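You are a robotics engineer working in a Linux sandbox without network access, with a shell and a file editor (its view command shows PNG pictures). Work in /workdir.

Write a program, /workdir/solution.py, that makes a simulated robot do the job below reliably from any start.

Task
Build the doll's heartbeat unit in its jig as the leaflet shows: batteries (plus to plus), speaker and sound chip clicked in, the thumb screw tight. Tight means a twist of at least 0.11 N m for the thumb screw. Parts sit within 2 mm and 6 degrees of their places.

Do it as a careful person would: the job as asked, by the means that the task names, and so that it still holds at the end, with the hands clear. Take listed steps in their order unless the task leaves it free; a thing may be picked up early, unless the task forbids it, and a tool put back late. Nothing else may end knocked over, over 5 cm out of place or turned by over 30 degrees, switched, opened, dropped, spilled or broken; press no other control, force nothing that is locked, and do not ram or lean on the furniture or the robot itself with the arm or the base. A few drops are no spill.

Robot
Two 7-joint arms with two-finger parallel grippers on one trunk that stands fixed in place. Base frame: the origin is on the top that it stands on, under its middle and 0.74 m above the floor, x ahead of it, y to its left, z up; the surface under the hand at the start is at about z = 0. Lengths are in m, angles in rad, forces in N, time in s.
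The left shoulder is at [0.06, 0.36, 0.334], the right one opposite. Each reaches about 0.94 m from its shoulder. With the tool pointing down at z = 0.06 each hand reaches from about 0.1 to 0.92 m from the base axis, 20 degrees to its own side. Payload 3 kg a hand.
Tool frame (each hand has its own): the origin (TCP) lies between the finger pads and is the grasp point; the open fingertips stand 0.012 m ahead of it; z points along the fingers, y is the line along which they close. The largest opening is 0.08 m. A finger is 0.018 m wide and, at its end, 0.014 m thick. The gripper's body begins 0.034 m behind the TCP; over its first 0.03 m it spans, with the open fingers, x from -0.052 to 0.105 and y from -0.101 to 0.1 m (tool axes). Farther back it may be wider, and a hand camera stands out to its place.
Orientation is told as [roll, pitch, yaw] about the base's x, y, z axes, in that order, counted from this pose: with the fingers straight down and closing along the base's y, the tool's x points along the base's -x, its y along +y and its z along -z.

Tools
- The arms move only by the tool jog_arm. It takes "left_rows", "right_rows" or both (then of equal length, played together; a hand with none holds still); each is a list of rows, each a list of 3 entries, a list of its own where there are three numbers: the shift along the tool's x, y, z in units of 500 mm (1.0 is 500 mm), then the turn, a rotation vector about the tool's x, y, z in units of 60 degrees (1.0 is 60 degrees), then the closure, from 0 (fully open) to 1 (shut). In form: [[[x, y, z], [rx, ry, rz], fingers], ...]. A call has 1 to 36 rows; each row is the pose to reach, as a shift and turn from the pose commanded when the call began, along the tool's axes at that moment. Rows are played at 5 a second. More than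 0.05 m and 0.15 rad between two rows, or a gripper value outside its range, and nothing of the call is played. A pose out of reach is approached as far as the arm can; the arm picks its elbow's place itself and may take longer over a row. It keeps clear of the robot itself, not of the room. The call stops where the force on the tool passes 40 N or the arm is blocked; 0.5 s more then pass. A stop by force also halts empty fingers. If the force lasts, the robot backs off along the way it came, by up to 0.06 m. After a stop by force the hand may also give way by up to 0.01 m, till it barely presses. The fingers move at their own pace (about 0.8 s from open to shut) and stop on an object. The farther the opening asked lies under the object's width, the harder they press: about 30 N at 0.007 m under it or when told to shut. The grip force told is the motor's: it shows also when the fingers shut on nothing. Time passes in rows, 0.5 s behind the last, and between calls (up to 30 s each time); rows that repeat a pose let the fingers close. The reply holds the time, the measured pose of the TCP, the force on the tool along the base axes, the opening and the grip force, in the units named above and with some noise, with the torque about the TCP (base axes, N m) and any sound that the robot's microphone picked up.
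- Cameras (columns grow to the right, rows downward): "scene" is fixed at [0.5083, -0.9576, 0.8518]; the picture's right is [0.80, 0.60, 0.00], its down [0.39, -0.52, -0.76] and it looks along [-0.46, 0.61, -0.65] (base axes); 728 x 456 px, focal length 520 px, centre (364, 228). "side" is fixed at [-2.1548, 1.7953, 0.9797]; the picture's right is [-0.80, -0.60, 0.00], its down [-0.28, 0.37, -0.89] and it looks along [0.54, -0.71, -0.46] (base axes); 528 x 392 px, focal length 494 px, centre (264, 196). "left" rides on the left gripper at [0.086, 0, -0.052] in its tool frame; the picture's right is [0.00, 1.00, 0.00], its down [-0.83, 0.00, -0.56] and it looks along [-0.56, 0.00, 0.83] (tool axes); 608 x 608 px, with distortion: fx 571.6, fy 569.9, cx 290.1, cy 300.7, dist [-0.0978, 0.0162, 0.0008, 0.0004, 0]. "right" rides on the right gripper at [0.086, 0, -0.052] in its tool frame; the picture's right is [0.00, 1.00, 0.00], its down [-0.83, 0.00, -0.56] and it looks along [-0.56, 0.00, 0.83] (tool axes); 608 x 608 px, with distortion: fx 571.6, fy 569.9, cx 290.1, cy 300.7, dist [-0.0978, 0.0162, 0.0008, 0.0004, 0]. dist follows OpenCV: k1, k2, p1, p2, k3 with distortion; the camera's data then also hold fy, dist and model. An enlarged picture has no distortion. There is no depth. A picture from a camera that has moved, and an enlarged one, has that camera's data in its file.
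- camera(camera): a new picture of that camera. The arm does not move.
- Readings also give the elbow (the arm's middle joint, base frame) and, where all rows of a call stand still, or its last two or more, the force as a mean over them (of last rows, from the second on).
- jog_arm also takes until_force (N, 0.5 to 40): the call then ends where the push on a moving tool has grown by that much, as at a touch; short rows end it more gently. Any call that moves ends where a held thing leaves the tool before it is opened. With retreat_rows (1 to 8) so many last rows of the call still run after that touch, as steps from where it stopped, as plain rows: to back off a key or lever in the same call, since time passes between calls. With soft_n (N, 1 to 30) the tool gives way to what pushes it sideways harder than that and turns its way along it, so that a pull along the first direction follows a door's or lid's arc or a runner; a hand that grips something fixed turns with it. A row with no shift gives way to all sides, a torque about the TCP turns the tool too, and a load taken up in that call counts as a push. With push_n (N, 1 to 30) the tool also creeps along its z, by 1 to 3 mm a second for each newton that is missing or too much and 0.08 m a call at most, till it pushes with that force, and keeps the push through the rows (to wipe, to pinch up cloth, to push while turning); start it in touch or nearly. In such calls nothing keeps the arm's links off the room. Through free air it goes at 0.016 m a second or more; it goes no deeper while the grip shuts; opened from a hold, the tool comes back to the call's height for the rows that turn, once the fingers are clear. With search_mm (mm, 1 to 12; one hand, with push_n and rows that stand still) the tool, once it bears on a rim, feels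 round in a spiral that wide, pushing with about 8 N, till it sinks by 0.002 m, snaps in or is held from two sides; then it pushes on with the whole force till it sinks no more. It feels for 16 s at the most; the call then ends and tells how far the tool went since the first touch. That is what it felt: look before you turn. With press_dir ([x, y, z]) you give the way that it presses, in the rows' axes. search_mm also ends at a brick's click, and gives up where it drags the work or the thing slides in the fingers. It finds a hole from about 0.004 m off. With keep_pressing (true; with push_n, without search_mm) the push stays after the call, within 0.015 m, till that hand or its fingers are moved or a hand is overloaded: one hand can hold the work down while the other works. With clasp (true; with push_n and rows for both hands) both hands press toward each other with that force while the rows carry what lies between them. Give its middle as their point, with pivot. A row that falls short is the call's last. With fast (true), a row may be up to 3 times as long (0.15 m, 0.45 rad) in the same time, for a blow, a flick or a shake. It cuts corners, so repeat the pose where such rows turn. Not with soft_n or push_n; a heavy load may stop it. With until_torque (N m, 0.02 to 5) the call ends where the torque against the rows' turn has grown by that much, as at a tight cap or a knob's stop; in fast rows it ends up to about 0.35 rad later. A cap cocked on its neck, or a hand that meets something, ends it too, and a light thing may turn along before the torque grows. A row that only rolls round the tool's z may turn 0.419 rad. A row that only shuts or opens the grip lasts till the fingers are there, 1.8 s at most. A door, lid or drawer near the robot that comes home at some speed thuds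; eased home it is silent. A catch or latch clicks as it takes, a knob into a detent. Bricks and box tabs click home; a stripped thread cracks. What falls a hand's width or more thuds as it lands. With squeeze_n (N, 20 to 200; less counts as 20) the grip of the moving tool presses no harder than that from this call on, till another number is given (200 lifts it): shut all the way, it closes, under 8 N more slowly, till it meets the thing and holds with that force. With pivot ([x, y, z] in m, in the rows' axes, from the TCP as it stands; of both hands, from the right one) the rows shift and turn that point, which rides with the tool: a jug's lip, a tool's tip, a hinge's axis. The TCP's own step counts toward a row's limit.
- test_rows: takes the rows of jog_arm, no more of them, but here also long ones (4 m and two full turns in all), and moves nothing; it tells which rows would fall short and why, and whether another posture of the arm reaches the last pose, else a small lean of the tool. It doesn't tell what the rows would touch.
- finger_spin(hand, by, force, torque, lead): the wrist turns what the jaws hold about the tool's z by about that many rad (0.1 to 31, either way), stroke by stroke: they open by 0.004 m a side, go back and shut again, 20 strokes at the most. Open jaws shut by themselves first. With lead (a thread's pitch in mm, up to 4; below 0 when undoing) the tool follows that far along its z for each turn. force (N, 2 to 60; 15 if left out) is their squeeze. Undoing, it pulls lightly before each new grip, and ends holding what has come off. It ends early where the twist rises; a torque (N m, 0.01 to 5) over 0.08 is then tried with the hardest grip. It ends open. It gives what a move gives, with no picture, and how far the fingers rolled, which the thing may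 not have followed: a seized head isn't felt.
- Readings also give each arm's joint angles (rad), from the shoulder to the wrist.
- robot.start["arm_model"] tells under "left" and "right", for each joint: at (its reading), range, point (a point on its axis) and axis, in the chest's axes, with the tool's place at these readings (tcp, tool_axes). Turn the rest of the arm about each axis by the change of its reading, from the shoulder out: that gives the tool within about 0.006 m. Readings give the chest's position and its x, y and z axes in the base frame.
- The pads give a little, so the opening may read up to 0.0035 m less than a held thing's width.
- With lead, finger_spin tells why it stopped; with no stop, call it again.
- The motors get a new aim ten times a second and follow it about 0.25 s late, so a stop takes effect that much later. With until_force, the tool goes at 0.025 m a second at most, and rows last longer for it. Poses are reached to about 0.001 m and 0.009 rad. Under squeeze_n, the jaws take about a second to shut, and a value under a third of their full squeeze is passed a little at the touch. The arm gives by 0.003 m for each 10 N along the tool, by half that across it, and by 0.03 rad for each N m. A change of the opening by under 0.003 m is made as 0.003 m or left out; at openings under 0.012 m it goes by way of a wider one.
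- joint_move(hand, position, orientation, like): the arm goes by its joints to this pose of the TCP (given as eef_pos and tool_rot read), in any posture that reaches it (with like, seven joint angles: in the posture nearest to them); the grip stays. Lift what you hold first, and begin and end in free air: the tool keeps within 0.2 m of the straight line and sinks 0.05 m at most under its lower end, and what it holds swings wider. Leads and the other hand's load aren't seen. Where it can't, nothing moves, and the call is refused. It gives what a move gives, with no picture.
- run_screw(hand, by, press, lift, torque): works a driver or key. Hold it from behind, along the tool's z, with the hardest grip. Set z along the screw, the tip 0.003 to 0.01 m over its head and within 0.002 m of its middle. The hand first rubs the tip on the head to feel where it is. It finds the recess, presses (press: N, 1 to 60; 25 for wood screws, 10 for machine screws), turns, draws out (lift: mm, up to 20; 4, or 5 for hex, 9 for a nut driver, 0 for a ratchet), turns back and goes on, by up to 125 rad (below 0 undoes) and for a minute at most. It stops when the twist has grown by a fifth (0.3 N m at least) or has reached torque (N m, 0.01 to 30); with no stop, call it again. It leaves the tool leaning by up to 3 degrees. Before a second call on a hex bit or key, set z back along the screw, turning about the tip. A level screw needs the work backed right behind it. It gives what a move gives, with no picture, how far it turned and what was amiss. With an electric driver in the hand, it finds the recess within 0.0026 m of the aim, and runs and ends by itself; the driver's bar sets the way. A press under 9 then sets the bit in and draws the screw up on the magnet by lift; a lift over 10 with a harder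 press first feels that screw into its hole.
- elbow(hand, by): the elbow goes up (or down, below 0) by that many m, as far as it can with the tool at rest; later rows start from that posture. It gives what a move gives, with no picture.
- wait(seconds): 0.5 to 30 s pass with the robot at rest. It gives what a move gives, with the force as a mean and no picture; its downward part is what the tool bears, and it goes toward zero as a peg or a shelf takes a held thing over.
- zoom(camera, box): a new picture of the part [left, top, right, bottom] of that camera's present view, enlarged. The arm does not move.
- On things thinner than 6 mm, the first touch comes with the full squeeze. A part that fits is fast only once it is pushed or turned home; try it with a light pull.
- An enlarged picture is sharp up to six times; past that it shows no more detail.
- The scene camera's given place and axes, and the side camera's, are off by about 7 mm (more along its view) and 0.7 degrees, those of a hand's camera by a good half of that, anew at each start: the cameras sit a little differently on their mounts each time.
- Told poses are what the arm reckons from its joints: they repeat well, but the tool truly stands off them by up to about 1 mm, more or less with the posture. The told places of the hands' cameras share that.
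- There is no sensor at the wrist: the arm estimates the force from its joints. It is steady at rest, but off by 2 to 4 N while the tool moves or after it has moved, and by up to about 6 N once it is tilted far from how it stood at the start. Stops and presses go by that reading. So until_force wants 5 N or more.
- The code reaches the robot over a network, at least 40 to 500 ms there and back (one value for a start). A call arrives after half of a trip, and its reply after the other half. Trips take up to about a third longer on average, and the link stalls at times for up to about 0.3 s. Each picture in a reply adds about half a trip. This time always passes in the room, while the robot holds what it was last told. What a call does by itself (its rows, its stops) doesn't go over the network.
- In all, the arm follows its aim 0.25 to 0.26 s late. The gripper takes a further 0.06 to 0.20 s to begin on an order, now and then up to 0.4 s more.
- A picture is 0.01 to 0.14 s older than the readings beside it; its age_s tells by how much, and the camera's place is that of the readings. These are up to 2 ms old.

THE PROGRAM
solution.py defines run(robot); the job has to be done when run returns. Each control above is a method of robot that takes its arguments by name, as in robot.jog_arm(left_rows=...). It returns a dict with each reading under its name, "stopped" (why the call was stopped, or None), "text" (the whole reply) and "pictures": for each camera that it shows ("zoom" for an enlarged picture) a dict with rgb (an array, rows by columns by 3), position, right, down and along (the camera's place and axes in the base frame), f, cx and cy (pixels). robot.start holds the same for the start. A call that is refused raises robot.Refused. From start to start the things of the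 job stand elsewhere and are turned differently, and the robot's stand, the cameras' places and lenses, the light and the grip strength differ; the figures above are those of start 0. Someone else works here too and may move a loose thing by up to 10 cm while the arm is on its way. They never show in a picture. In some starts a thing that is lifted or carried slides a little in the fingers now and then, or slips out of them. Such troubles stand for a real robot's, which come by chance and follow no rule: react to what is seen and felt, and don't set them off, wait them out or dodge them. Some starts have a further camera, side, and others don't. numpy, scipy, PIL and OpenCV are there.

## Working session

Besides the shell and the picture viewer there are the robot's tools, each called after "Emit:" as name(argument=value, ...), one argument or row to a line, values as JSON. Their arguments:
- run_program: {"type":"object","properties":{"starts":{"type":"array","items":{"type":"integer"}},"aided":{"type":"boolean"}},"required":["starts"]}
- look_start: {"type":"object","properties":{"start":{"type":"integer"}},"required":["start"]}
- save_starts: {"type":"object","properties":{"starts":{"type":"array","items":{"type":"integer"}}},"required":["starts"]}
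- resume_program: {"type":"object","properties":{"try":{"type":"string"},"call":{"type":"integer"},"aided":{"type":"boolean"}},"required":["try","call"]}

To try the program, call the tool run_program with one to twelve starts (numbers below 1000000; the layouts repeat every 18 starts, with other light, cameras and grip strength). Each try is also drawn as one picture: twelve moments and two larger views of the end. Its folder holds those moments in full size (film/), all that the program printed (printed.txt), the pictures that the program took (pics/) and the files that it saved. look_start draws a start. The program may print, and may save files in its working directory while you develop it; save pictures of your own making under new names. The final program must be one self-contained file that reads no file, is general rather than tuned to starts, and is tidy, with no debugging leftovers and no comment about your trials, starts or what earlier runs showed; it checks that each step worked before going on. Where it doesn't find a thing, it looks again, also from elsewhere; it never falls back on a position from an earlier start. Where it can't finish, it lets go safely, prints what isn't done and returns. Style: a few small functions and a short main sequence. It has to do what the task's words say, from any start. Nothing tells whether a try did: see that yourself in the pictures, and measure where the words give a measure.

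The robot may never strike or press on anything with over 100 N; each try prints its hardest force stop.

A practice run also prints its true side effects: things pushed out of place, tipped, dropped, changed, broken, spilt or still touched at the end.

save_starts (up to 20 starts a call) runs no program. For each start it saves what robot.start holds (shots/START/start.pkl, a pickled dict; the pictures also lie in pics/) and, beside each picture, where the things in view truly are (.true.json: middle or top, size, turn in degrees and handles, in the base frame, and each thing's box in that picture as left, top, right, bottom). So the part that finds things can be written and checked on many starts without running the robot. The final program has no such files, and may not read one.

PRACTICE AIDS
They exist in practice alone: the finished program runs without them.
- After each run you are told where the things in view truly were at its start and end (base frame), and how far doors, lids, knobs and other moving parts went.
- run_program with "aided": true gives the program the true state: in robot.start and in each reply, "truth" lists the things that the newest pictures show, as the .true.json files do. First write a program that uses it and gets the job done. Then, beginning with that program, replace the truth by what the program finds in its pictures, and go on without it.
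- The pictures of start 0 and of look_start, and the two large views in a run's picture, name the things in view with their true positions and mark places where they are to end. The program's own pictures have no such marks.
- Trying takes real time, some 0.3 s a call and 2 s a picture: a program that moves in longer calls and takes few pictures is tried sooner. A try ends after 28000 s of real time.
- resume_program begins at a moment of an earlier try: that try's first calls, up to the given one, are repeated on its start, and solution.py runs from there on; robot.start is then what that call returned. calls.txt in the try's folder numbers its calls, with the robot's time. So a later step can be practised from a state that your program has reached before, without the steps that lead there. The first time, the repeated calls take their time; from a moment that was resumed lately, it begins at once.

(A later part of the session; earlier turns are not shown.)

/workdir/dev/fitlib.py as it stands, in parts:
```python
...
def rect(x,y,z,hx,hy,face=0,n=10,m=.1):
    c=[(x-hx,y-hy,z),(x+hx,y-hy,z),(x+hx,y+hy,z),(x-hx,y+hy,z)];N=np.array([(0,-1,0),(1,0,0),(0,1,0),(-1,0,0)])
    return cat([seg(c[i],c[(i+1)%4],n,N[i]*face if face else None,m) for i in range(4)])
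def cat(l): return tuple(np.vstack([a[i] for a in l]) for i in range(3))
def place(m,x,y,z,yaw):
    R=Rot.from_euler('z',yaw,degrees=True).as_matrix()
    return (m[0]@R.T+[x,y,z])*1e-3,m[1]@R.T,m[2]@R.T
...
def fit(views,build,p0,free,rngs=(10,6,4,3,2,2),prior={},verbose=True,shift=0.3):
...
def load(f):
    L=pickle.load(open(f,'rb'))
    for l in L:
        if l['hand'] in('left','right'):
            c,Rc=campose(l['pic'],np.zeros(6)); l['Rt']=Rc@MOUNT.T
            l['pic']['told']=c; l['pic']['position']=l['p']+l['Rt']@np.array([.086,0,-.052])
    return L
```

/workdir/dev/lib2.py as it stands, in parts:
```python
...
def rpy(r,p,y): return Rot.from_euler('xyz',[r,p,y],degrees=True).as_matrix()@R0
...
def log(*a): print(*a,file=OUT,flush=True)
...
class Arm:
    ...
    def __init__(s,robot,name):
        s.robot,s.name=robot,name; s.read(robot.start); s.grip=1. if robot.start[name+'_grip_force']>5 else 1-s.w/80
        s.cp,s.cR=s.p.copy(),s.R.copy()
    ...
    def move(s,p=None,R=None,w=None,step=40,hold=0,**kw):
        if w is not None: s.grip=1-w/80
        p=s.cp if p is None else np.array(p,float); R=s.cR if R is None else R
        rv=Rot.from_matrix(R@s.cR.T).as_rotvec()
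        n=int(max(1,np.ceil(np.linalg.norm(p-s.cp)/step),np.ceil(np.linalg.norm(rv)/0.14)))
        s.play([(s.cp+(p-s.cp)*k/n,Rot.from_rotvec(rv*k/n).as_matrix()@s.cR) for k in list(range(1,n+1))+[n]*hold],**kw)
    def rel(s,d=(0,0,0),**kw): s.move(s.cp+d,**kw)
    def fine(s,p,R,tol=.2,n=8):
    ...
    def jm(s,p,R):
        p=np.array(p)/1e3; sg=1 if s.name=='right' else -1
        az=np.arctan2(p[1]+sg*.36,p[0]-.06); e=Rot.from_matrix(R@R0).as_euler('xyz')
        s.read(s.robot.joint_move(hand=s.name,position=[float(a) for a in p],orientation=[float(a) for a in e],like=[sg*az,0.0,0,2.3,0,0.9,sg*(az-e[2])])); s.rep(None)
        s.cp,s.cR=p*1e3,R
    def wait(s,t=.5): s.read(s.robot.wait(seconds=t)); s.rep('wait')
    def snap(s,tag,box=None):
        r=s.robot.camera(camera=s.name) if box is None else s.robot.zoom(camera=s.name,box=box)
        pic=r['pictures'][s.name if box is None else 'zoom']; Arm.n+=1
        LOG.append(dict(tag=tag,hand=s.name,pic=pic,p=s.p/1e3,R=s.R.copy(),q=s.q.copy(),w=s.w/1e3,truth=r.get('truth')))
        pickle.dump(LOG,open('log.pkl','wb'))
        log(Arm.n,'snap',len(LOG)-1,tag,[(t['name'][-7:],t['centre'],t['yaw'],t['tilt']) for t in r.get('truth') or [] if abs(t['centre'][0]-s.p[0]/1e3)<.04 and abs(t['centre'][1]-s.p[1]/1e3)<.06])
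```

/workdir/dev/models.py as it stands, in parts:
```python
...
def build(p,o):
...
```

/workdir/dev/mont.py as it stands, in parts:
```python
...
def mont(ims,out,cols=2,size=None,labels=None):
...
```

```bash
cd /workdir/dev && cat > g10.py <<'EOF'
from models import *
import warnings;warnings.simplefilter('ignore')
L=pickle.load(open('../runs/004_start3/log.pkl','rb'))
p=pickle.load(open('pr.pkl','rb'))
p={k:v for k,v in p.items() if not(k[0]=='s' and k[1].isdigit())}
p.update(kx=12.5,ky1=7.2,ky2=59.6,kz=15.6,kw=4,kt=.6,qy1=15.7,qy2=51.8,qz=11,qo=8.7,qw=1.1,qt=2,nx=-15.5,nz=15,nr=1.2)
def b(p,o):
    if o=='case': return build(p,o)
    g=type('g',(),p);l=[]
    for a in(1,-1):
        for y in(g.ky1,g.ky2): l+=[rect(a*g.kx,y,g.kz,g.kw,g.kt,0,4,.2)]
        for y in(g.qy1,g.qy2):
            for s in(1,-1): l+=[rect(a*g.kx+s*g.qo,y,g.qz,g.qw,g.qt,0,3,.25)]
    return place(cat(l),g.cx,g.cy,g.cz,g.ca)
V=lambda i,*o:(L[i]['pic'],L[i]['hand'],o)
vs=[V(i,'case','bay') for i in(5,6,7,8,9)]
p,ims=fit(vs,b,p,'kx ky1 ky2 kz kw kt qy1 qy2 qz qo qw qt'.split(),rngs=(3,2,2,1.5,1.5))
mont([ims[2]],'/tmp/a.png',1)
EOF
python3 g10.py
cat > ex6.py <<'EOF'
J=np.array([289.85,-59.5,8])
def run(robot):
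    L,R=Arm(robot,'left'),Arm(robot,'right')
    R.move([300,-100,250],tag=None); R.jm([300,-680,370],rpy(0,0,-30))
    Y=rpy(0,0,-90)
    L.jm([320,-150,250],Y)
    for bx,sx in((318,-12.5),(362,12.5)):
        L.move([bx,-305,70],w=24,tag=None); L.snap('pre')
        L.fine([bx,-304.6,21.5],Y,.3); L.rel(w=0,hold=4,tag='shut'); L.snap('shut')
        L.rel([0,0,50],step=10,tag='lift'); L.snap('lifted')
        L.move(J+[sx,33.4,62]); L.snap('over')
        L.fine(J+[sx,33.4,33],Y); L.snap('over2')
        L.rel([0,0,-16],step=1,until_force=8,tag='down'); L.wait(); L.snap('down')
        L.rel(w=18,hold=3,tag='open'); L.rel([0,0,25],tag=None); L.snap('released')
        L.rel(w=0,hold=3,tag=None)
        L.rel([0,0,-25],step=2,until_force=6,tag='touch')
        for k in range(5): L.rel([0,0,-2],hold=2,tag='push')
        L.rel([0,0,60],tag=None); L.snap('after')
EOF
cat lib2.py ex6.py > ../solution.py
```

```text
median res 0.19 2313
kx=12.48(0.01), ky1=6.86(0.02), ky2=59.86(0.05), kz=14.87(0.08), kw=3.68(0.02), kt=0.60(0.01), qy1=15.56(0.02), qy2=51.53(0.03), qz=11.46(0.05), qo=8.76(0.02), qw=1.14(0.02), qt=1.92(0.01)
shifts [(-0.1, 0.02, -0.06), (0.03, -0.01, -0.05), (-0.0, 0.04, 0.03), (0.0, 0.01, -0.0), (-0.37, 0.03, 0.04)]
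```

Emit:
resume_program(
  try="008_start3",
  call=20,
  aided=true,
)

```text
start 3: the program ran to its end; ended at 112 s after 62 calls; force stops 0; side effects: none; picture: runs/009_start3/film.png
truly, at the start (base frame, m): heartbeat case middle [0.354, 0.141, 0.014], turned -103.0 degrees; circuit board middle [0.326, -0.217, 0.018], turned -88.0 degrees; heartbeat lid middle [0.236, 0.155, 0.014], turned -77.0 degrees; battery middle [0.318, -0.305, 0.013], turned -90.0 degrees; battery middle [0.362, -0.305, 0.013], turned -90.0 degrees; speaker middle [0.222, -0.195, 0.007], turned -107.0 degrees; sound chip middle [0.2, -0.004, 0.019], turned -90.0 degrees; thumb screw middle [0.2, -0.037, 0.015], turned -90.0 degrees; leaflet middle [0.554, 0.0, 0.133], turned -86.0 degrees; hollow doll leg middle [0.309, 0.312, 0.016], turned -90.0 degrees
truly, at the end (base frame, m): heartbeat case middle [0.29, -0.06, 0.022], turned -90.0 degrees; circuit board middle [0.326, -0.217, 0.018], turned -88.0 degrees; heartbeat lid middle [0.236, 0.155, 0.014], turned -77.0 degrees; battery middle [0.277, -0.026, 0.019], turned -90.0 degrees; battery middle [0.302, -0.026, 0.019], turned -90.0 degrees; speaker middle [0.222, -0.195, 0.007], turned -107.0 degrees; sound chip middle [0.2, -0.004, 0.019], turned -90.0 degrees; thumb screw middle [0.2, -0.037, 0.015], turned -90.0 degrees; leaflet middle [0.554, 0.0, 0.133], turned -86.0 degrees; hollow doll leg middle [0.309, 0.312, 0.016], turned -90.0 degrees; hollow doll head middle [0.31, 0.395, 0.031], turned -90.0 degrees
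```

```bash
/workdir/dev/o
```

```text
009_start3
5 snap 0 pre [('battery', [0.318, -0.305, 0.013], -90.0, 0)]
7 fine 1 [ 318.1 -304.6   21.5] err [0.1 0.  0. ] cmd off [0.  0.1 0. ] [-0.1 -0.1  0.1]
8 l shut p [ 318.1 -304.5   21.5] rot [  0.1  -0.1 -89.9] F [0.5 0.4 0.3] w 12.7 g 28.3  
9 snap 1 shut [('battery', [0.318, -0.305, 0.013], -90.0, 0)]
10 l lift p [ 318.1 -304.9   72.3] rot [  0.1  -0.1 -89.9] F [-0.5  0.8 -1.6] w 12.7 g 27.5  
11 snap 2 lifted [('battery', [0.318, -0.305, 0.063], -90.0, 0)]
12 l  p [277.1 -26.   70.6] rot [  0.1  -0.2 -89.8] F [ 0.2 -1.7 -0.3] w 12.7 g 28.2  
13 snap 3 over [('at case', [0.29, -0.06, 0.022], -90.0, 0), ('battery', [0.277, -0.027, 0.059], -90.0, 1)]
18 fine 4 [277.4 -26.1  41.4] err [0.  0.  0.4] cmd off [-0.5  0.   0. ] [-0.1 -0.1 -0. ]
19 snap 4 over2 [('at case', [0.29, -0.06, 0.022], -90.0, 0), ('battery', [0.277, -0.027, 0.03], -90.0, 1)]
20 l down p [277.6 -26.3  35.7] rot [  0.1  -0.1 -90. ] F [0.6 1.2 1.4] w 12.7 g 27.8 stopped in row 9 (left hand): the force on the tool changed by as much as was asked; the c 
21 l wait p [277.7 -26.3  35.8] rot [  0.1  -0.1 -90. ] F [0.6 1.3 1.5] w 12.7 g 27.8  
22 snap 5 down [('at case', [0.29, -0.061, 0.022], -90.0, 0), ('battery', [0.277, -0.027, 0.024], -90.0, 1)]
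23 l open p [277.7 -26.4  35.8] rot [  0.1  -0.1 -89.9] F [0.6 1.  2.1] w 17.6 g 0.0  
25 snap 6 released [('at case', [0.29, -0.06, 0.022], -90.0, 0), ('battery', [0.277, -0.027, 0.023], -90.0, 1)]
27 l touch p [277.4 -26.1  42. ] rot [  0.1  -0.1 -90. ] F [-0.4 -0.3  1.6] w 0.0 g 22.1 stopped in row 12 (left hand): the force on the tool changed by as much as was asked; the  
28 l push p [277.5 -26.4  41.9] rot [  0.1  -0.2 -90. ] F [-0.9  1.   5.9] w 0.0 g 22.0  
29 l push p [277.6 -26.6  41. ] rot [  0.1  -0.2 -89.9] F [-0.8  2.2  8.3] w 0.0 g 21.9  
30 l push p [277.2 -26.5  37.8] rot [  0.2  -0.2 -90. ] F [ 0.  -0.3  4.6] w 0.0 g 22.0  heard: snap
31 l push p [277.4 -26.8  37.5] rot [  0.2  -0.3 -89.9] F [0.7 1.4 7.8] w 0.0 g 21.8  
32 l push p [277.4 -26.8  37.4] rot [  0.3  -0.3 -89.9] F [-0.2  3.  13.1] w 0.0 g 21.7  
34 snap 7 after [('at case', [0.29, -0.06, 0.022], -90.0, 0), ('battery', [0.278, -0.027, 0.019], -90.0, 0)]
36 snap 8 pre [('battery', [0.362, -0.305, 0.013], -90.0, 0)]
38 fine 1 [ 361.8 -304.9   21.9] err [-0.2 -0.3  0.4] cmd off [-0.1  0.   0. ] [-0.1 -0.1  0. ]
39 l shut p [ 361.8 -304.8   21.9] rot [  0.1  -0.1 -90. ] F [ 0.   0.3 -0.4] w 12.7 g 27.5  
40 snap 9 shut [('battery', [0.362, -0.305, 0.013], -90.0, 0)]
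41 l lift p [ 362.2 -304.3   71.3] rot [  0.1  -0.1 -90. ] F [-0.4  0.7 -0.1] w 12.7 g 28.3  
42 snap 10 lifted [('battery', [0.362, -0.305, 0.063], -90.0, 0)]
43 l  p [302.2 -25.5  70.4] rot [  0.1  -0.1 -89.9] F [ 0.4 -1.6 -0.3] w 12.7 g 28.3  
44 snap 11 over [('at case', [0.29, -0.06, 0.022], -90.0, 0), ('battery', [0.278, -0.027, 0.019], -90.0, 0), ('battery', [0.302, -0.026, 0.06], -90.0, 1)]
46 fine 1 [302.3 -26.2  40.5] err [-0.1 -0.1 -0.5] cmd off [-0.1  0.1 -0.6] [-0.1 -0.1 -0. ]
47 snap 12 over2 [('at case', [0.29, -0.06, 0.022], -90.0, 0), ('battery', [0.278, -0.026, 0.019], -90.0, 0), ('battery', [0.302, -0.026, 0.029], -90.0, 1)]
48 l down p [302.6 -25.8  36.6] rot [  0.1  -0.1 -90. ] F [ 0.1 -0.7  1.9] w 12.7 g 27.3 stopped in row 7 (left hand): the force on the tool changed by as much as was asked; the c 
49 l wait p [302.6 -25.8  36.6] rot [  0.1  -0.1 -90. ] F [ 0.2 -0.4  1.7] w 12.7 g 28.1  
50 snap 13 down [('at case', [0.29, -0.06, 0.022], -90.0, 0), ('battery', [0.278, -0.026, 0.019], -90.0, 0), ('battery', [0.303, -0.026, 0.024], -90.0, 1)]
51 l open p [303.  -25.9  37.1] rot [  0.1  -0.1 -90. ] F [1.3 0.1 2.1] w 17.4 g 0.1  
53 snap 14 released [('at case', [0.29, -0.06, 0.022], -90.0, 0), ('battery', [0.277, -0.026, 0.019], -90.0, 9), ('battery', [0.302, -0.026, 0.024], -90.0, 1)]
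55 l touch p [302.6 -26.8  42.6] rot [  0.1  -0.1 -90. ] F [-0.2  0.2 -0.2] w 0.0 g 22.1 stopped in row 12 (left hand): the force on the tool changed by as much as was asked; the  
56 l push p [302.5 -26.6  42.2] rot [  0.1  -0.2 -90. ] F [-1.2 -0.2  2.8] w 0.0 g 22.5  
57 l push p [303.  -26.9  41.4] rot [  0.1  -0.2 -90. ] F [-1.3  1.6  6.1] w 0.0 g 21.7  
58 l push p [302.3 -26.5  38.2] rot [  0.1  -0.2 -89.9] F [-0.3 -0.3  3.8] w 0.0 g 21.6  heard: snap
59 l push p [302.5 -26.7  37.4] rot [  0.1  -0.1 -89.9] F [-1.1  1.4  7.5] w 0.0 g 21.5  
60 l push p [302.7 -26.7  37.3] rot [  0.2  -0.2 -90. ] F [-1.7  0.6 10.6] w 0.0 g 21.9  
62 snap 15 after [('at case', [0.29, -0.06, 0.022], -90.0, 0), ('battery', [0.277, -0.026, 0.019], -90.0, 8), ('battery', [0.302, -0.026, 0.019], -90.0, 0)]
```

```bash
cd /workdir
cd dev && cat > ex7.py <<'EOF'
def run(robot):
    L,R=Arm(robot,'left'),Arm(robot,'right')
    L.move([L.p[0],L.p[1],370],tag=None); R.move([R.p[0],R.p[1],370],tag=None)
    R.jm([300,-680,370],rpy(0,0,-30))
    Y=rpy(0,0,-90)
    L.jm([320,-150,250],Y)
    def z(tag):
        t=[t for t in robot.camera(camera='left')['truth'] if t['name']=='battery']
        t=min(t,key=lambda t:np.linalg.norm(np.array(t['centre'])*1e3-L.p)); log(tag,np.array(t['centre'])*1e3-L.p,t['tilt'],L.w)
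    L.move([318,-305,70],w=24,tag=None)
    L.move([318,-305,20.5],tag=None); L.rel(w=0,hold=4,tag=None); z('shut')
    L.rel([0,0,50],step=10,tag=None); z('lifted')
    L.rel([0,250,0],step=15,tag=None); z('slow')
    L.rel([0,-250,0],step=45,tag=None); z('fast')
    L.rel([0,250,0],step=45,tag=None); z('fast')
EOF
cat lib2.py ex7.py > ../solution.py
```

```text
(no output)
```

Emit:
run_program(
  starts=[3,21,39,0,1],
  aided=true,
)

```text
start 3: the program ran to its end; ended at 22 s after 16 calls; force stops 0; side effects: none; picture: runs/010_start3/film.png
truly, at the start (base frame, m): heartbeat case middle [0.354, 0.141, 0.014], turned -103.0 degrees; circuit board middle [0.326, -0.217, 0.018], turned -88.0 degrees; heartbeat lid middle [0.236, 0.155, 0.014], turned -77.0 degrees; battery middle [0.318, -0.305, 0.013], turned -90.0 degrees; battery middle [0.362, -0.305, 0.013], turned -90.0 degrees; speaker middle [0.222, -0.195, 0.007], turned -107.0 degrees; sound chip middle [0.2, -0.004, 0.019], turned -90.0 degrees; thumb screw middle [0.2, -0.037, 0.015], turned -90.0 degrees; leaflet middle [0.554, 0.0, 0.133], turned -86.0 degrees; hollow doll leg middle [0.309, 0.312, 0.016], turned -90.0 degrees
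truly, at the end (base frame, m): heartbeat case middle [0.354, 0.141, 0.014], turned -103.0 degrees; circuit board middle [0.326, -0.217, 0.018], turned -88.0 degrees; heartbeat lid middle [0.236, 0.155, 0.014], turned -77.0 degrees; battery middle [0.319, -0.284, 0.013], turned -90.0 degrees; battery middle [0.362, -0.305, 0.013], turned -90.0 degrees; speaker middle [0.222, -0.195, 0.007], turned -107.0 degrees; sound chip middle [0.2, -0.004, 0.019], turned -90.0 degrees; thumb screw middle [0.2, -0.037, 0.015], turned -90.0 degrees; leaflet middle [0.554, 0.0, 0.133], turned -86.0 degrees

start 21: the program ran to its end; ended at 24 s after 16 calls; force stops 0; side effects: hb cell is still touched; picture: runs/010_start21/film.png
truly, at the start (base frame, m): heartbeat case middle [0.354, 0.141, 0.014], turned -103.0 degrees; circuit board middle [0.326, -0.217, 0.018], turned -88.0 degrees; heartbeat lid middle [0.236, 0.155, 0.014], turned -77.0 degrees; battery middle [0.318, -0.305, 0.013], turned -90.0 degrees; battery middle [0.362, -0.305, 0.013], turned -90.0 degrees; speaker middle [0.222, -0.195, 0.007], turned -107.0 degrees; sound chip middle [0.2, -0.004, 0.019], turned -90.0 degrees; thumb screw middle [0.2, -0.037, 0.015], turned -90.0 degrees; leaflet middle [0.554, 0.0, 0.133], turned -86.0 degrees; hollow doll leg middle [0.309, 0.312, 0.016], turned -90.0 degrees; hollow doll head middle [0.31, 0.395, 0.031], turned -90.0 degrees
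truly, at the end (base frame, m): heartbeat case middle [0.354, 0.141, 0.014], turned -103.0 degrees; circuit board middle [0.326, -0.217, 0.018], turned -88.0 degrees; heartbeat lid middle [0.236, 0.155, 0.014], turned -77.0 degrees; battery middle [0.318, -0.055, 0.062], turned -90.0 degrees; battery middle [0.362, -0.305, 0.013], turned -90.0 degrees; speaker middle [0.222, -0.195, 0.007], turned -107.0 degrees; sound chip middle [0.2, -0.004, 0.019], turned -90.0 degrees; thumb screw middle [0.2, -0.037, 0.015], turned -90.0 degrees; leaflet middle [0.554, 0.0, 0.133], turned -86.0 degrees; hollow doll leg middle [0.309, 0.312, 0.016], turned -90.0 degrees

start 39: the program ran to its end; ended at 22 s after 16 calls; force stops 0; side effects: hb cell is still touched; picture: runs/010_start39/film.png
truly, at the start (base frame, m): heartbeat case middle [0.354, 0.141, 0.014], turned -103.0 degrees; circuit board middle [0.326, -0.217, 0.018], turned -88.0 degrees; heartbeat lid middle [0.236, 0.155, 0.014], turned -77.0 degrees; battery middle [0.318, -0.305, 0.013], turned -90.0 degrees; battery middle [0.362, -0.305, 0.013], turned -90.0 degrees; speaker middle [0.222, -0.195, 0.007], turned -107.0 degrees; sound chip middle [0.2, -0.004, 0.019], turned -90.0 degrees; thumb screw middle [0.2, -0.037, 0.015], turned -90.0 degrees; leaflet middle [0.554, 0.0, 0.133], turned -86.0 degrees; hollow doll leg middle [0.309, 0.312, 0.016], turned -90.0 degrees; hollow doll head middle [0.31, 0.395, 0.031], turned -90.0 degrees
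truly, at the end (base frame, m): heartbeat case middle [0.354, 0.141, 0.014], turned -103.0 degrees; circuit board middle [0.326, -0.217, 0.018], turned -88.0 degrees; heartbeat lid middle [0.236, 0.155, 0.014], turned -77.0 degrees; battery middle [0.317, -0.055, 0.064], turned -90.0 degrees; battery middle [0.362, -0.305, 0.013], turned -90.0 degrees; speaker middle [0.222, -0.195, 0.007], turned -107.0 degrees; sound chip middle [0.2, -0.004, 0.019], turned -90.0 degrees; thumb screw middle [0.2, -0.037, 0.015], turned -90.0 degrees; leaflet middle [0.554, 0.0, 0.133], turned -86.0 degrees; hollow doll leg middle [0.309, 0.312, 0.016], turned -90.0 degrees

start 0: the program ran to its end; ended at 24 s after 16 calls; force stops 0; side effects: hb cell is still touched; picture: runs/010_start0/film.png
truly, at the start (base frame, m): heartbeat case middle [0.322, 0.143, 0.014], turned -84.0 degrees; circuit board middle [0.33, -0.216, 0.018], turned -89.0 degrees; heartbeat lid middle [0.123, 0.014, 0.014], turned -109.0 degrees; battery middle [0.318, -0.305, 0.013], turned -90.0 degrees; battery middle [0.362, -0.305, 0.013], turned -90.0 degrees; speaker middle [0.187, -0.175, 0.007], turned -63.0 degrees; sound chip middle [0.2, -0.004, 0.019], turned -90.0 degrees; thumb screw middle [0.2, -0.037, 0.015], turned -90.0 degrees; leaflet middle [0.559, -0.155, 0.133], turned -91.0 degrees; hollow doll leg middle [0.309, 0.312, 0.016], turned -90.0 degrees
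truly, at the end (base frame, m): circuit board middle [0.33, -0.216, 0.018], turned -89.0 degrees; heartbeat lid middle [0.123, 0.014, 0.014], turned -109.0 degrees; battery middle [0.318, -0.055, 0.063], turned -90.0 degrees; battery middle [0.362, -0.305, 0.013], turned -90.0 degrees; speaker middle [0.187, -0.175, 0.007], turned -63.0 degrees; sound chip middle [0.2, -0.004, 0.019], turned -90.0 degrees; thumb screw middle [0.2, -0.037, 0.015], turned -90.0 degrees; leaflet middle [0.559, -0.155, 0.133], turned -91.0 degrees; hollow doll leg middle [0.309, 0.312, 0.016], turned -90.0 degrees

start 1: the program crashed; ended at 0 s after 1 calls; force stops 0; side effects: none; picture: runs/010_start1/film.png
truly, at the start (base frame, m): heartbeat case middle [0.325, 0.145, 0.014], turned -72.0 degrees; circuit board middle [0.35, -0.218, 0.018], turned -84.0 degrees; heartbeat lid middle [0.198, 0.12, 0.014], turned -115.0 degrees; battery middle [0.318, -0.305, 0.013], turned -90.0 degrees; battery middle [0.362, -0.305, 0.013], turned -90.0 degrees; speaker middle [0.148, -0.127, 0.007], turned -108.0 degrees; leaflet middle [0.558, -0.046, 0.133], turned -95.0 degrees; hollow doll leg middle [0.309, 0.312, 0.016], turned -90.0 degrees; hollow doll head middle [0.31, 0.395, 0.031], turned -90.0 degrees
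truly, at the end (base frame, m): heartbeat case middle [0.325, 0.145, 0.014], turned -72.0 degrees; circuit board middle [0.35, -0.218, 0.018], turned -84.0 degrees; heartbeat lid middle [0.198, 0.12, 0.014], turned -115.0 degrees; battery middle [0.318, -0.305, 0.013], turned -90.0 degrees; battery middle [0.362, -0.305, 0.013], turned -90.0 degrees; speaker middle [0.148, -0.127, 0.007], turned -108.0 degrees; leaflet middle [0.558, -0.046, 0.133], turned -95.0 degrees; hollow doll leg middle [0.309, 0.312, 0.016], turned -90.0 degrees; hollow doll head middle [0.31, 0.395, 0.031], turned -90.0 degrees
Traceback (most recent call last):
  File "solution.py", line 61, in run
    L.move([L.p[0],L.p[1],370],tag=None); R.move([R.p[0],R.p[1],370],tag=None)
    ~~~~~~^^^^^^^^^^^^^^^^^^^^^^^^^^^^^^
  File "solution.py", line 35, in move
    s.play([(s.cp+(p-s.cp)*k/n,Rot.from_rotvec(rv*k/n).as_matrix()@s.cR) for k in list(range(1,n+1))+[n]*hold],**kw)
    ~~~~~~^^^^^^^^^^^^^^^^^^^^^^^^^^^^^^^^^^^^^^^^^^^^^^^^^^^^^^^^^^^^^^^^^^^^^^^^^^^^^^^^^^^^^^^^^^^^^^^^^^^^^^^^^^
  File "solution.py", line 24, in play
    s.read(s.robot.jog_arm(**{s.name+'_rows':rows},**kw)); s.rep(tag)
           ~~~~~~~~~~~~~~~^^^^^^^^^^^^^^^^^^^^^^^^^^^^^^
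Refused: -0.0012500000000001954 is not a number from 0 to 1
```

```bash
cd /workdir/runs; for d in $(ls -d * | tail -5); do /workdir/dev/o $d; done
```

```text
010_start0
shut [-0.4  0.  -7.6] 0 12.9
lifted [ 0.1  0.4 -7.4] 0 12.9
slow [ 0.1 -0.1 -8.2] 0 12.9
fast [ 0.2  0.6 -7.5] 0 12.9
fast [ 0.8  0.  -8. ] 0 12.9
010_start1
010_start21
shut [ 0.   0.  -7.6] 0 13.0
lifted [ 0.3 -0.3 -7.3] 0 13.0
slow [ 0.   0.1 -8. ] 0 13.0
fast [ 0.1  0.  -7. ] 0 13.0
fast [ 0.2 -0.3 -9.1] 0 12.8
010_start3
shut [ 0.3 -0.7 -7.9] 0 12.7
lifted [ 0.2 -0.4 -7.2] 0 12.7
slow [  1.6 -25.4 -57.5] 0 0.0
fast [ 44.7  89.1 -57. ] 0 0.0
fast [   1.8 -139.9  -56.8] 0 0.0
010_start39
shut [-0.1 -0.2 -6.9] 0 12.7
lifted [ 0.2 -0.5 -6.7] 0 12.7
slow [-0.5 -0.4 -7.1] 0 12.7
fast [-0.6  0.  -6.8] 0 12.7
fast [-0.6 -0.1 -6.9] 0 12.7
```

```bash
cd /workdir
cd dev && sed -i 's/else 1-s.w\/80$/else max(0,1-s.w\/80)/' lib2.py && cat > ex8.py <<'EOF'
J=np.array([289.85,-59.6,8])
def inhand(L,name):
    t=[t for t in L.robot.camera(camera=L.name)['truth'] if name in t['name']][0]; Arm.n+=1
    d=np.array(t['centre'])*1e3-L.p; log('   in hand',name,d,t['yaw'],t['tilt'],L.w); return d
def run(robot):
    L,R=Arm(robot,'left'),Arm(robot,'right')
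    Y=rpy(0,0,-90)
    L.move([326,-220,70],Y,w=52,tag=None)
    L.fine([326,-220,22.4],Y,.3); L.rel(w=0,hold=4,tag='shut'); L.snap('shut')
    L.rel([0,0,35],step=10,tag='lift'); inhand(L,'board')
    L.move(J+[0,-34-2.85,48]); L.snap('over'); inhand(L,'board')
    L.fine(J+[0,-34-2.85,28],Y); L.snap('over2')
    L.rel([0,0,-12],step=1,until_force=6,tag='down'); L.snap('down')
    L.rel(w=48,hold=3,tag='open'); L.rel([0,0,45],tag=None); L.snap('released')
    S=np.array([221.8,-195.2,0])
    L.move(S+[0,0,70],w=40,tag=None); L.fine(S+[0,0,19],Y,.3); L.rel(w=0,hold=4,tag='shut'); L.snap('shut')
    L.rel([0,0,35],step=10,tag='lift'); inhand(L,'speaker')
    L.move(J+[2,-24.5,48]); L.snap('over'); inhand(L,'speaker')
    L.fine(J+[2,-24.5,39],Y); L.snap('over2')
    L.rel([0,0,-12],step=1,until_force=6,tag='down'); L.snap('down')
    for k in range(5): L.rel([0,0,-1.5],hold=2,tag='push')
    L.snap('pushed')
EOF
cat lib2.py ex8.py > ../solution.py
```

```text
(no output)
```

Emit:
resume_program(
  try="009_start3",
  call=82,
  aided=true,
)

```text
start 3: the program ran to its end; ended at 170 s after 49 calls; force stops 0; side effects: hb speaker is still touched; picture: runs/011_start3/film.png
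truly, at the start (base frame, m): heartbeat case middle [0.354, 0.141, 0.014], turned -103.0 degrees; circuit board middle [0.326, -0.217, 0.018], turned -88.0 degrees; heartbeat lid middle [0.236, 0.155, 0.014], turned -77.0 degrees; battery middle [0.318, -0.305, 0.013], turned -90.0 degrees; battery middle [0.362, -0.305, 0.013], turned -90.0 degrees; speaker middle [0.222, -0.195, 0.007], turned -107.0 degrees; sound chip middle [0.2, -0.004, 0.019], turned -90.0 degrees; thumb screw middle [0.2, -0.037, 0.015], turned -90.0 degrees; leaflet middle [0.554, 0.0, 0.133], turned -86.0 degrees; hollow doll leg middle [0.309, 0.312, 0.016], turned -90.0 degrees
truly, at the end (base frame, m): heartbeat case middle [0.291, -0.06, 0.022], turned -90.0 degrees; circuit board middle [0.291, -0.094, 0.022], turned -89.0 degrees; heartbeat lid middle [0.236, 0.155, 0.014], turned -77.0 degrees; battery middle [0.278, -0.027, 0.019], turned -90.0 degrees; battery middle [0.303, -0.027, 0.019], turned -90.0 degrees; speaker middle [0.293, -0.084, 0.027], turned -106.0 degrees; sound chip middle [0.2, -0.004, 0.019], turned -90.0 degrees; thumb screw middle [0.2, -0.037, 0.015], turned -90.0 degrees; leaflet middle [0.554, 0.0, 0.133], turned -86.0 degrees; hollow doll leg middle [0.309, 0.312, 0.016], turned -90.0 degrees
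```

```bash
/workdir/dev/o; tail -2 /workdir/runs/009_start3/calls.txt
```

```text
011_start3
8 fine 6 [ 326.  -220.3   22.2] err [ 0.  -0.3 -0.2] cmd off [-0.6  0.   0. ] [-0.  -0.2 -0. ]
9 l shut p [ 326.1 -220.2   22.1] rot [  0.2   0.  -90. ] F [-0.4 -0.2  0.7] w 38.9 g 28.0  
10 snap 0 shut [('t board', [0.326, -0.216, 0.018], -90.0, 0)]
11 l lift p [ 325.4 -220.6   57.3] rot [  0.2   0.1 -90. ] F [-0.5 -1.  -1.7] w 38.9 g 28.3  
   in hand board [ 0.6  4.6 -4.3] -90.0 0 38.9
13 l  p [289.5 -96.3  56.2] rot [  0.3   0.  -90. ] F [-0.7 -0.7  1.3] w 38.9 g 27.7  
14 snap 1 over [('at case', [0.29, -0.06, 0.022], -90.0, 0), ('t board', [0.29, -0.093, 0.051], -90.0, 0)]
   in hand board [ 0.5  3.3 -5.2] -90.0 0 38.9
17 fine 1 [289.7 -96.4  35.6] err [-0.2  0.  -0.4] cmd off [0.  0.5 0. ] [-0.  -0.2 -0. ]
18 snap 2 over2 [('at case', [0.29, -0.06, 0.022], -90.0, 0), ('t board', [0.29, -0.093, 0.031], -90.0, 0)]
19 l down p [289.8 -97.   29.4] rot [  0.2   0.  -89.9] F [0.2 0.1 3.6] w 38.9 g 28.8 stopped in row 9 (left hand): the force on the tool changed by as much as was asked; the c 
20 snap 3 down [('at case', [0.29, -0.06, 0.022], -90.0, 0), ('t board', [0.29, -0.093, 0.025], -90.0, 0)]
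21 l open p [289.7 -96.   29.5] rot [  0.2   0.  -89.9] F [-0.6 -0.4  2.1] w 47.9 g 0.0  
23 snap 4 released [('at case', [0.29, -0.06, 0.022], -90.0, 0), ('t board', [0.29, -0.093, 0.022], -90.0, 0)]
28 fine 3 [ 221.7 -195.4   18.9] err [-0.1 -0.2 -0.1] cmd off [0.  0.4 0. ] [ 0.1 -0.2 -0. ]
29 l shut p [ 221.8 -195.4   18.8] rot [  0.2   0.1 -90. ] F [-0.8  0.7  0.8] w 20.4 g 28.1  
30 snap 5 shut [('speaker', [0.222, -0.195, 0.007], -107.0, 0)]
31 l lift p [ 221.8 -195.1   54.1] rot [  0.2   0.1 -89.9] F [-0.5 -0.8 -0.5] w 20.4 g 28.3  
   in hand speaker [  0.2   1.1 -12.1] -107.0 0 20.400000000000002
33 l  p [291.4 -84.3  55.7] rot [  0.2   0.  -90. ] F [-1.2 -0.5  0.8] w 20.2 g 28.1  
34 snap 6 over [('at case', [0.29, -0.06, 0.022], -90.0, 0), ('t board', [0.29, -0.093, 0.022], -90.0, 0), ('battery', [0.277, -0.026, 0.019], -90.0, 3), ('battery', [0.303, -0.026, 0.019], -90.0, 2), ('speaker', [0.291, -0.084, 0.043], -106.0, 0)]
   in hand speaker [ -0.4   0.3 -12.7] -106.0 0 20.2
40 fine 4 [291.7 -84.1  46.5] err [-0.2  0.  -0.5] cmd off [0.1 0.5 0. ] [ 0.1 -0.2 -0. ]
41 snap 7 over2 [('at case', [0.29, -0.06, 0.022], -90.0, 0), ('t board', [0.29, -0.093, 0.022], -90.0, 0), ('battery', [0.277, -0.026, 0.019], -90.0, 3), ('battery', [0.303, -0.026, 0.019], -90.0, 2), ('speaker', [0.292, -0.083, 0.034], -106.0, 0)]
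42 l down p [292.  -84.2  41.6] rot [  0.2   0.1 -90. ] F [-0.5 -0.5  1.8] w 20.2 g 27.9 stopped in row 9 (left hand): the force on the tool changed by as much as was asked; the c 
43 snap 8 down [('at case', [0.29, -0.06, 0.022], -90.0, 0), ('t board', [0.29, -0.093, 0.022], -90.0, 0), ('battery', [0.277, -0.026, 0.019], -90.0, 3), ('battery', [0.303, -0.026, 0.019], -90.0, 2), ('speaker', [0.292, -0.084, 0.029], -106.0, 0)]
44 l push p [292.1 -84.4  41.5] rot [  0.2   0.  -90. ] F [-0.5 -0.4  3.4] w 20.2 g 28.1  
45 l push p [292.3 -84.3  41.4] rot [  0.3  -0.1 -90. ] F [-0.6 -0.6  7.5] w 20.2 g 28.4  
46 l push p [292.4 -84.8  41.3] rot [  0.2   0.  -89.9] F [-1.8  1.1 10.6] w 20.2 g 28.0  
47 l push p [292.3 -84.9  40. ] rot [  0.2  -0.1 -90. ] F [-2.   1.  12.9] w 20.2 g 27.5  heard: snap
48 l push p [292.6 -85.2  40. ] rot [  0.2  -0.1 -90. ] F [-1.8  1.1 14.9] w 20.2 g 27.8  
49 snap 9 pushed [('at case', [0.291, -0.06, 0.022], -90.0, 0), ('t board', [0.291, -0.094, 0.022], -89.0, 0), ('battery', [0.278, -0.027, 0.019], -90.0, 3), ('battery', [0.303, -0.027, 0.019], -90.0, 2), ('speaker', [0.293, -0.084, 0.027], -106.0, 0)]
81 111.8 s jog_arm
82 112.0 s camera
```

```bash
cd /workdir
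cd dev && cat > ex9.py <<'EOF'
J=np.array([290.0,-59.7,8])
def inhand(L,name):
    t=[t for t in L.robot.camera(camera=L.name)['truth'] if name in t['name']]; Arm.n+=1
    if not t: log('not seen'); return
    t=t[0];d=np.array(t['centre'])*1e3-L.p; log('   in hand',name,d,t['yaw'],t['tilt'],L.w); return d
def run(robot):
    L,R=Arm(robot,'left'),Arm(robot,'right')
    Y=rpy(0,0,-90); L.cR=Y
    L.rel([0,0,4.5],tag='relax');L.rel(w=30,hold=3,tag='open'); L.move(J+[0,0,70],tag=None); L.snap('look')
    S=np.array([199.8,-3.6,0])
    L.move(S+[0,0,70],w=34,tag=None); L.fine(S+[0,0,30],Y,.3); L.rel(w=0,hold=4,tag='shut'); L.snap('shut')
    L.rel([0,0,30],step=10,tag='lift'); inhand(L,'chip'); L.snap('z',[190,408,390,608])
    L.move(J+[2,-49.4,52]); L.snap('over'); inhand(L,'chip')
    L.fine(J+[2,-49.4,38],Y); L.snap('over2')
    L.rel([0,0,-12],step=1,until_force=6,tag='down'); L.snap('down')
    for k in range(5): L.rel([0,0,-1.5],hold=2,tag='push')
    L.snap('pushed')
    L.rel([0,0,5],tag='relax');L.rel(w=30,hold=3,tag='open'); L.move(J+[0,-20,80],tag=None); L.snap('look')
    L.move([300,100,250],tag=None);L.jm([300,680,370],rpy(0,0,30))
    R.jm([300,0,250],rpy(0,0,90))
    Rc=rpy(0,0,90+13.04); S=np.array([236.4,155.6,0])
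    R.move(S+[0,0,80],Rc,w=76); R.fine(S+[0,0,24],Rc,.4); R.rel(w=0,hold=4,tag='shut'); R.snap('shut')
    R.rel([0,0,42],step=10,tag='lift'); inhand(R,'lid')
    Y=rpy(0,0,90); K=np.array([289.9,-60.1,8])
    R.move(K+[0,0,58],Y); R.snap('over'); inhand(R,'lid')
    R.fine(K+[0,0,54],Y)
    R.rel([0,0,-32],step=2,until_force=6,tag='down'); R.snap('down')
    for k in range(3): R.rel([0,0,-1.5],hold=2,tag='push')
    R.rel([0,0,4],tag='relax');R.rel(w=70,hold=3,tag='open'); R.move(K+[0,0,90],tag=None); R.snap('look')
EOF
cat lib2.py ex9.py > ../solution.py; tail -1 ../runs/011_start3/calls.txt
```

```text
131 170.3 s camera
```

Emit:
resume_program(
  try="011_start3",
  call=131,
  aided=true,
)

```text
start 3: the program ran to its end; ended at 254 s after 64 calls; force stops 1, the hardest at 109 N; side effects: none; picture: runs/012_start3/film.png
truly, at the start (base frame, m): heartbeat case middle [0.354, 0.141, 0.014], turned -103.0 degrees; circuit board middle [0.326, -0.217, 0.018], turned -88.0 degrees; heartbeat lid middle [0.236, 0.155, 0.014], turned -77.0 degrees; battery middle [0.318, -0.305, 0.013], turned -90.0 degrees; battery middle [0.362, -0.305, 0.013], turned -90.0 degrees; speaker middle [0.222, -0.195, 0.007], turned -107.0 degrees; sound chip middle [0.2, -0.004, 0.019], turned -90.0 degrees; thumb screw middle [0.2, -0.037, 0.015], turned -90.0 degrees; leaflet middle [0.554, 0.0, 0.133], turned -86.0 degrees; hollow doll leg middle [0.309, 0.312, 0.016], turned -90.0 degrees
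truly, at the end (base frame, m): heartbeat case middle [0.29, -0.06, 0.022], turned -90.0 degrees; circuit board middle [0.291, -0.093, 0.022], turned -90.0 degrees; heartbeat lid middle [0.29, -0.06, 0.026], turned -90.0 degrees; battery middle [0.278, -0.026, 0.019], turned -90.0 degrees; battery middle [0.303, -0.026, 0.019], turned -90.0 degrees; speaker middle [0.248, -0.17, 0.007], turned -105.0 degrees; sound chip middle [0.293, -0.109, 0.028], turned -90.0 degrees; thumb screw middle [0.2, -0.037, 0.015], turned -90.0 degrees; leaflet middle [0.554, 0.0, 0.133], turned -86.0 degrees; hollow doll leg middle [0.309, 0.312, 0.016], turned -90.0 degrees; leaflet middle [0.569, 0.66, 0.133], turned -90.0 degrees; hollow doll head middle [0.31, 0.395, 0.031], turned -90.0 degrees
```

```bash
/workdir/dev/o "" 600 | sed "s/('battery[^)]*), //g"; tail -1 /workdir/runs/012_start3/calls.txt
```

```text
012_start3
1 l relax p [ 273.  -115.8   36.8] rot [  0.3  -0.2 -90. ] F [-0.4  0.3  7.4] w 0.0 g 22.4  
2 l open p [ 272.8 -115.6   37. ] rot [  0.2  -0.1 -90. ] F [0.9 0.4 1.1] w 30.0 g 0.0  
4 snap 0 look [('at case', [0.29, -0.06, 0.022], -90.0, 0), ('t board', [0.291, -0.094, 0.022], -90.0, 0), ('battery', [0.303, -0.027, 0.019], -90.0, 2)]
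9 fine 3 [199.8  -3.7  29.5] err [ 0.  -0.1 -0.5] cmd off [ 0.2 -0.5 -0. ] [ 0.3 -0.1 -0. ]
10 l shut p [199.8  -3.6  29.5] rot [  0.1   0.3 -90. ] F [-0.2  1.4  0.2] w 21.1 g 28.0  stops so far: 1, the hardest at 109 N
11 snap 1 shut [('nd chip', [0.2, -0.004, 0.019], -90.0, 0), ('b screw', [0.2, -0.037, 0.015], -90.0, 0)]
12 l lift p [199.6  -3.3  59.6] rot [  0.    0.3 -90. ] F [-0.5  0.6  0.3] w 21.1 g 28.2  stops so far: 1, the hardest at 109 N
   in hand chip [ 0.4 -0.7 -9.6] -90.0 0 21.1
14 snap 2 z [('nd chip', [0.2, -0.004, 0.05], -90.0, 0), ('b screw', [0.2, -0.037, 0.015], -90.0, 0)]
15 l  p [ 291.8 -108.7   60. ] rot [  0.    0.4 -90. ] F [-1.1  1.7  0.1] w 21.1 g 28.2  stops so far: 1, the hardest at 109 N
16 snap 3 over [('at case', [0.29, -0.06, 0.022], -90.0, 0), ('t board', [0.291, -0.094, 0.022], -90.0, 0), ('nd chip', [0.292, -0.109, 0.05], -90.0, 0)]
   in hand chip [  0.2  -0.3 -10. ] -90.0 0 21.1
26 fine 7 [ 292.2 -109.    45.8] err [ 0.2  0.1 -0.2] cmd off [ 0.1 -0.3  0. ] [-0.2 -0.1 -0. ]
27 snap 4 over2 [('at case', [0.29, -0.06, 0.022], -90.0, 0), ('t board', [0.291, -0.094, 0.022], -90.0, 0), ('nd chip', [0.292, -0.109, 0.036], -90.0, 1)]
28 l down p [ 292.3 -109.2   38.7] rot [  0.1  -0.2 -90. ] F [-0.2  1.2  2.5] w 21.1 g 28.3 stopped in row 11 (left hand): the force on the tool changed by as much as was asked; the  stops so far: 1, the hardest at 109 N
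29 snap 5 down [('at case', [0.291, -0.06, 0.022], -90.0, 0), ('t board', [0.29, -0.094, 0.022], -90.0, 0), ('nd chip', [0.292, -0.11, 0.029], -90.0, 1)]
30 l push p [ 291.9 -109.    38.6] rot [  0.2  -0.3 -90. ] F [-0.4  0.7  5.9] w 21.1 g 28.1  stops so far: 1, the hardest at 109 N
31 l push p [ 292.1 -109.3   38.5] rot [  0.2  -0.2 -90. ] F [-1.   2.4  8.2] w 21.1 g 28.1  stops so far: 1, the hardest at 109 N
32 l push p [ 292.2 -109.3   38.4] rot [  0.2  -0.3 -90. ] F [-1.1  1.8 10.2] w 21.1 g 27.5  stops so far: 1, the hardest at 109 N
33 l push p [ 292.2 -109.4   37.5] rot [  0.2  -0.2 -90. ] F [-1.7  3.  13.7] w 21.1 g 28.0  heard: snap | stops so far: 1, the hardest at 109 N
34 l push p [ 292.3 -109.6   37.4] rot [  0.2  -0.3 -90. ] F [-2.1  3.2 15.7] w 21.1 g 28.0  stops so far: 1, the hardest at 109 N
35 snap 6 pushed [('at case', [0.291, -0.061, 0.022], -90.0, 0), ('t board', [0.29, -0.095, 0.022], -90.0, 0), ('nd chip', [0.292, -0.11, 0.028], -90.0, 1)]
36 l relax p [ 292.2 -109.    37.7] rot [  0.1  -0.2 -90. ] F [-0.5 -0.6  4.8] w 21.1 g 28.1  stops so far: 1, the hardest at 109 N
37 l open p [ 292.  -109.    37.1] rot [  0.2  -0.2 -90. ] F [-1.1  0.2  4.7] w 30.2 g 0.0  stops so far: 1, the hardest at 109 N
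39 snap 7 look [('at case', [0.29, -0.06, 0.022], -90.0, 0), ('t board', [0.291, -0.094, 0.022], -90.0, 0), ('nd chip', [0.293, -0.11, 0.028], -90.0, 0)]
43 r  p [236.4 155.5  79.8] rot [  0.1   0.1 102.9] F [ 0.9  1.4 -1.9] w 75.7 g 0.1  stops so far: 1, the hardest at 109 N
46 fine 2 [236.7 155.5  23.7] err [ 0.3 -0.1 -0.3] cmd off [0.1 0.  0. ] [ 0.1  0.1 -0. ]
47 r shut p [236.7 155.4  23.7] rot [  0.1   0.  103. ] F [-0.1  2.9 -0.5] w 58.2 g 27.4  stops so far: 1, the hardest at 109 N
48 snap 8 shut [('eat lid', [0.237, 0.156, 0.014], -77.0, 0)]
49 r lift p [236.6 155.6  66.4] rot [  0.1  -0.1 103. ] F [ 0.5  2.1 -1.3] w 58.2 g 28.2  stops so far: 1, the hardest at 109 N
   in hand lid [  0.4   0.4 -10.4] -77.0 0 58.2
51 r  p [289.4 -60.8  66.1] rot [ 0.  0. 90.] F [ 1.3  2.  -1.3] w 58.2 g 28.6  stops so far: 1, the hardest at 109 N
52 snap 9 over [('at case', [0.29, -0.06, 0.022], -90.0, 0), ('t board', [0.291, -0.094, 0.022], -90.0, 0), ('eat lid', [0.29, -0.06, 0.056], -90.0, 0), ('nd chip', [0.293, -0.11, 0.028], -90.0, 0)]
   in hand lid [  0.6   0.8 -10.1] -90.0 0 58.2
55 fine 1 [290.  -60.2  61.7] err [ 0.1 -0.1 -0.3] cmd off [0.1 0.  0. ] [0.  0.  0.1]
56 r down p [290.3 -60.5  35.9] rot [ 0.  0. 90.] F [ 0.8  1.6 -1.2] w 58.2 g 28.2 stopped in row 15 (right hand): the force on the tool changed by as much as was asked; the stops so far: 1, the hardest at 109 N
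57 snap 10 down [('at case', [0.29, -0.06, 0.022], -90.0, 0), ('t board', [0.291, -0.094, 0.022], -90.0, 0), ('eat lid', [0.29, -0.06, 0.026], -90.0, 0), ('nd chip', [0.293, -0.109, 0.028], -90.0, 0)]
58 r push p [290.3 -60.4  35.8] rot [ 0.  0. 90.] F [0.7 1.1 2. ] w 58.2 g 28.2  stops so far: 1, the hardest at 109 N
59 r push p [290.3 -60.2  35.8] rot [ 0.   0.  90.1] F [-0.5 -0.3  7.9] w 58.2 g 27.9  stops so far: 1, the hardest at 109 N
60 r push p [290.3 -60.   35.7] rot [ 0.   0.  90.1] F [-1.2 -0.7 10.8] w 58.2 g 28.2  stops so far: 1, the hardest at 109 N
61 r relax p [290.2 -59.8  35.6] rot [ 0.   0.  90.1] F [0.5 0.7 2.7] w 58.2 g 28.1  stops so far: 1, the hardest at 109 N
62 r open p [290.2 -59.8  35.6] rot [ 0.  0. 90.] F [ 0.7  1.6 -0.8] w 70.3 g 0.0  stops so far: 1, the hardest at 109 N
64 snap 11 look [('at case', [0.29, -0.06, 0.022], -90.0, 0), ('t board', [0.291, -0.093, 0.022], -90.0, 0), ('eat lid', [0.29, -0.06, 0.026], -90.0, 0), ('nd chip', [0.293, -0.109, 0.028], -90.0, 0)]
195 254.0 s camera
```

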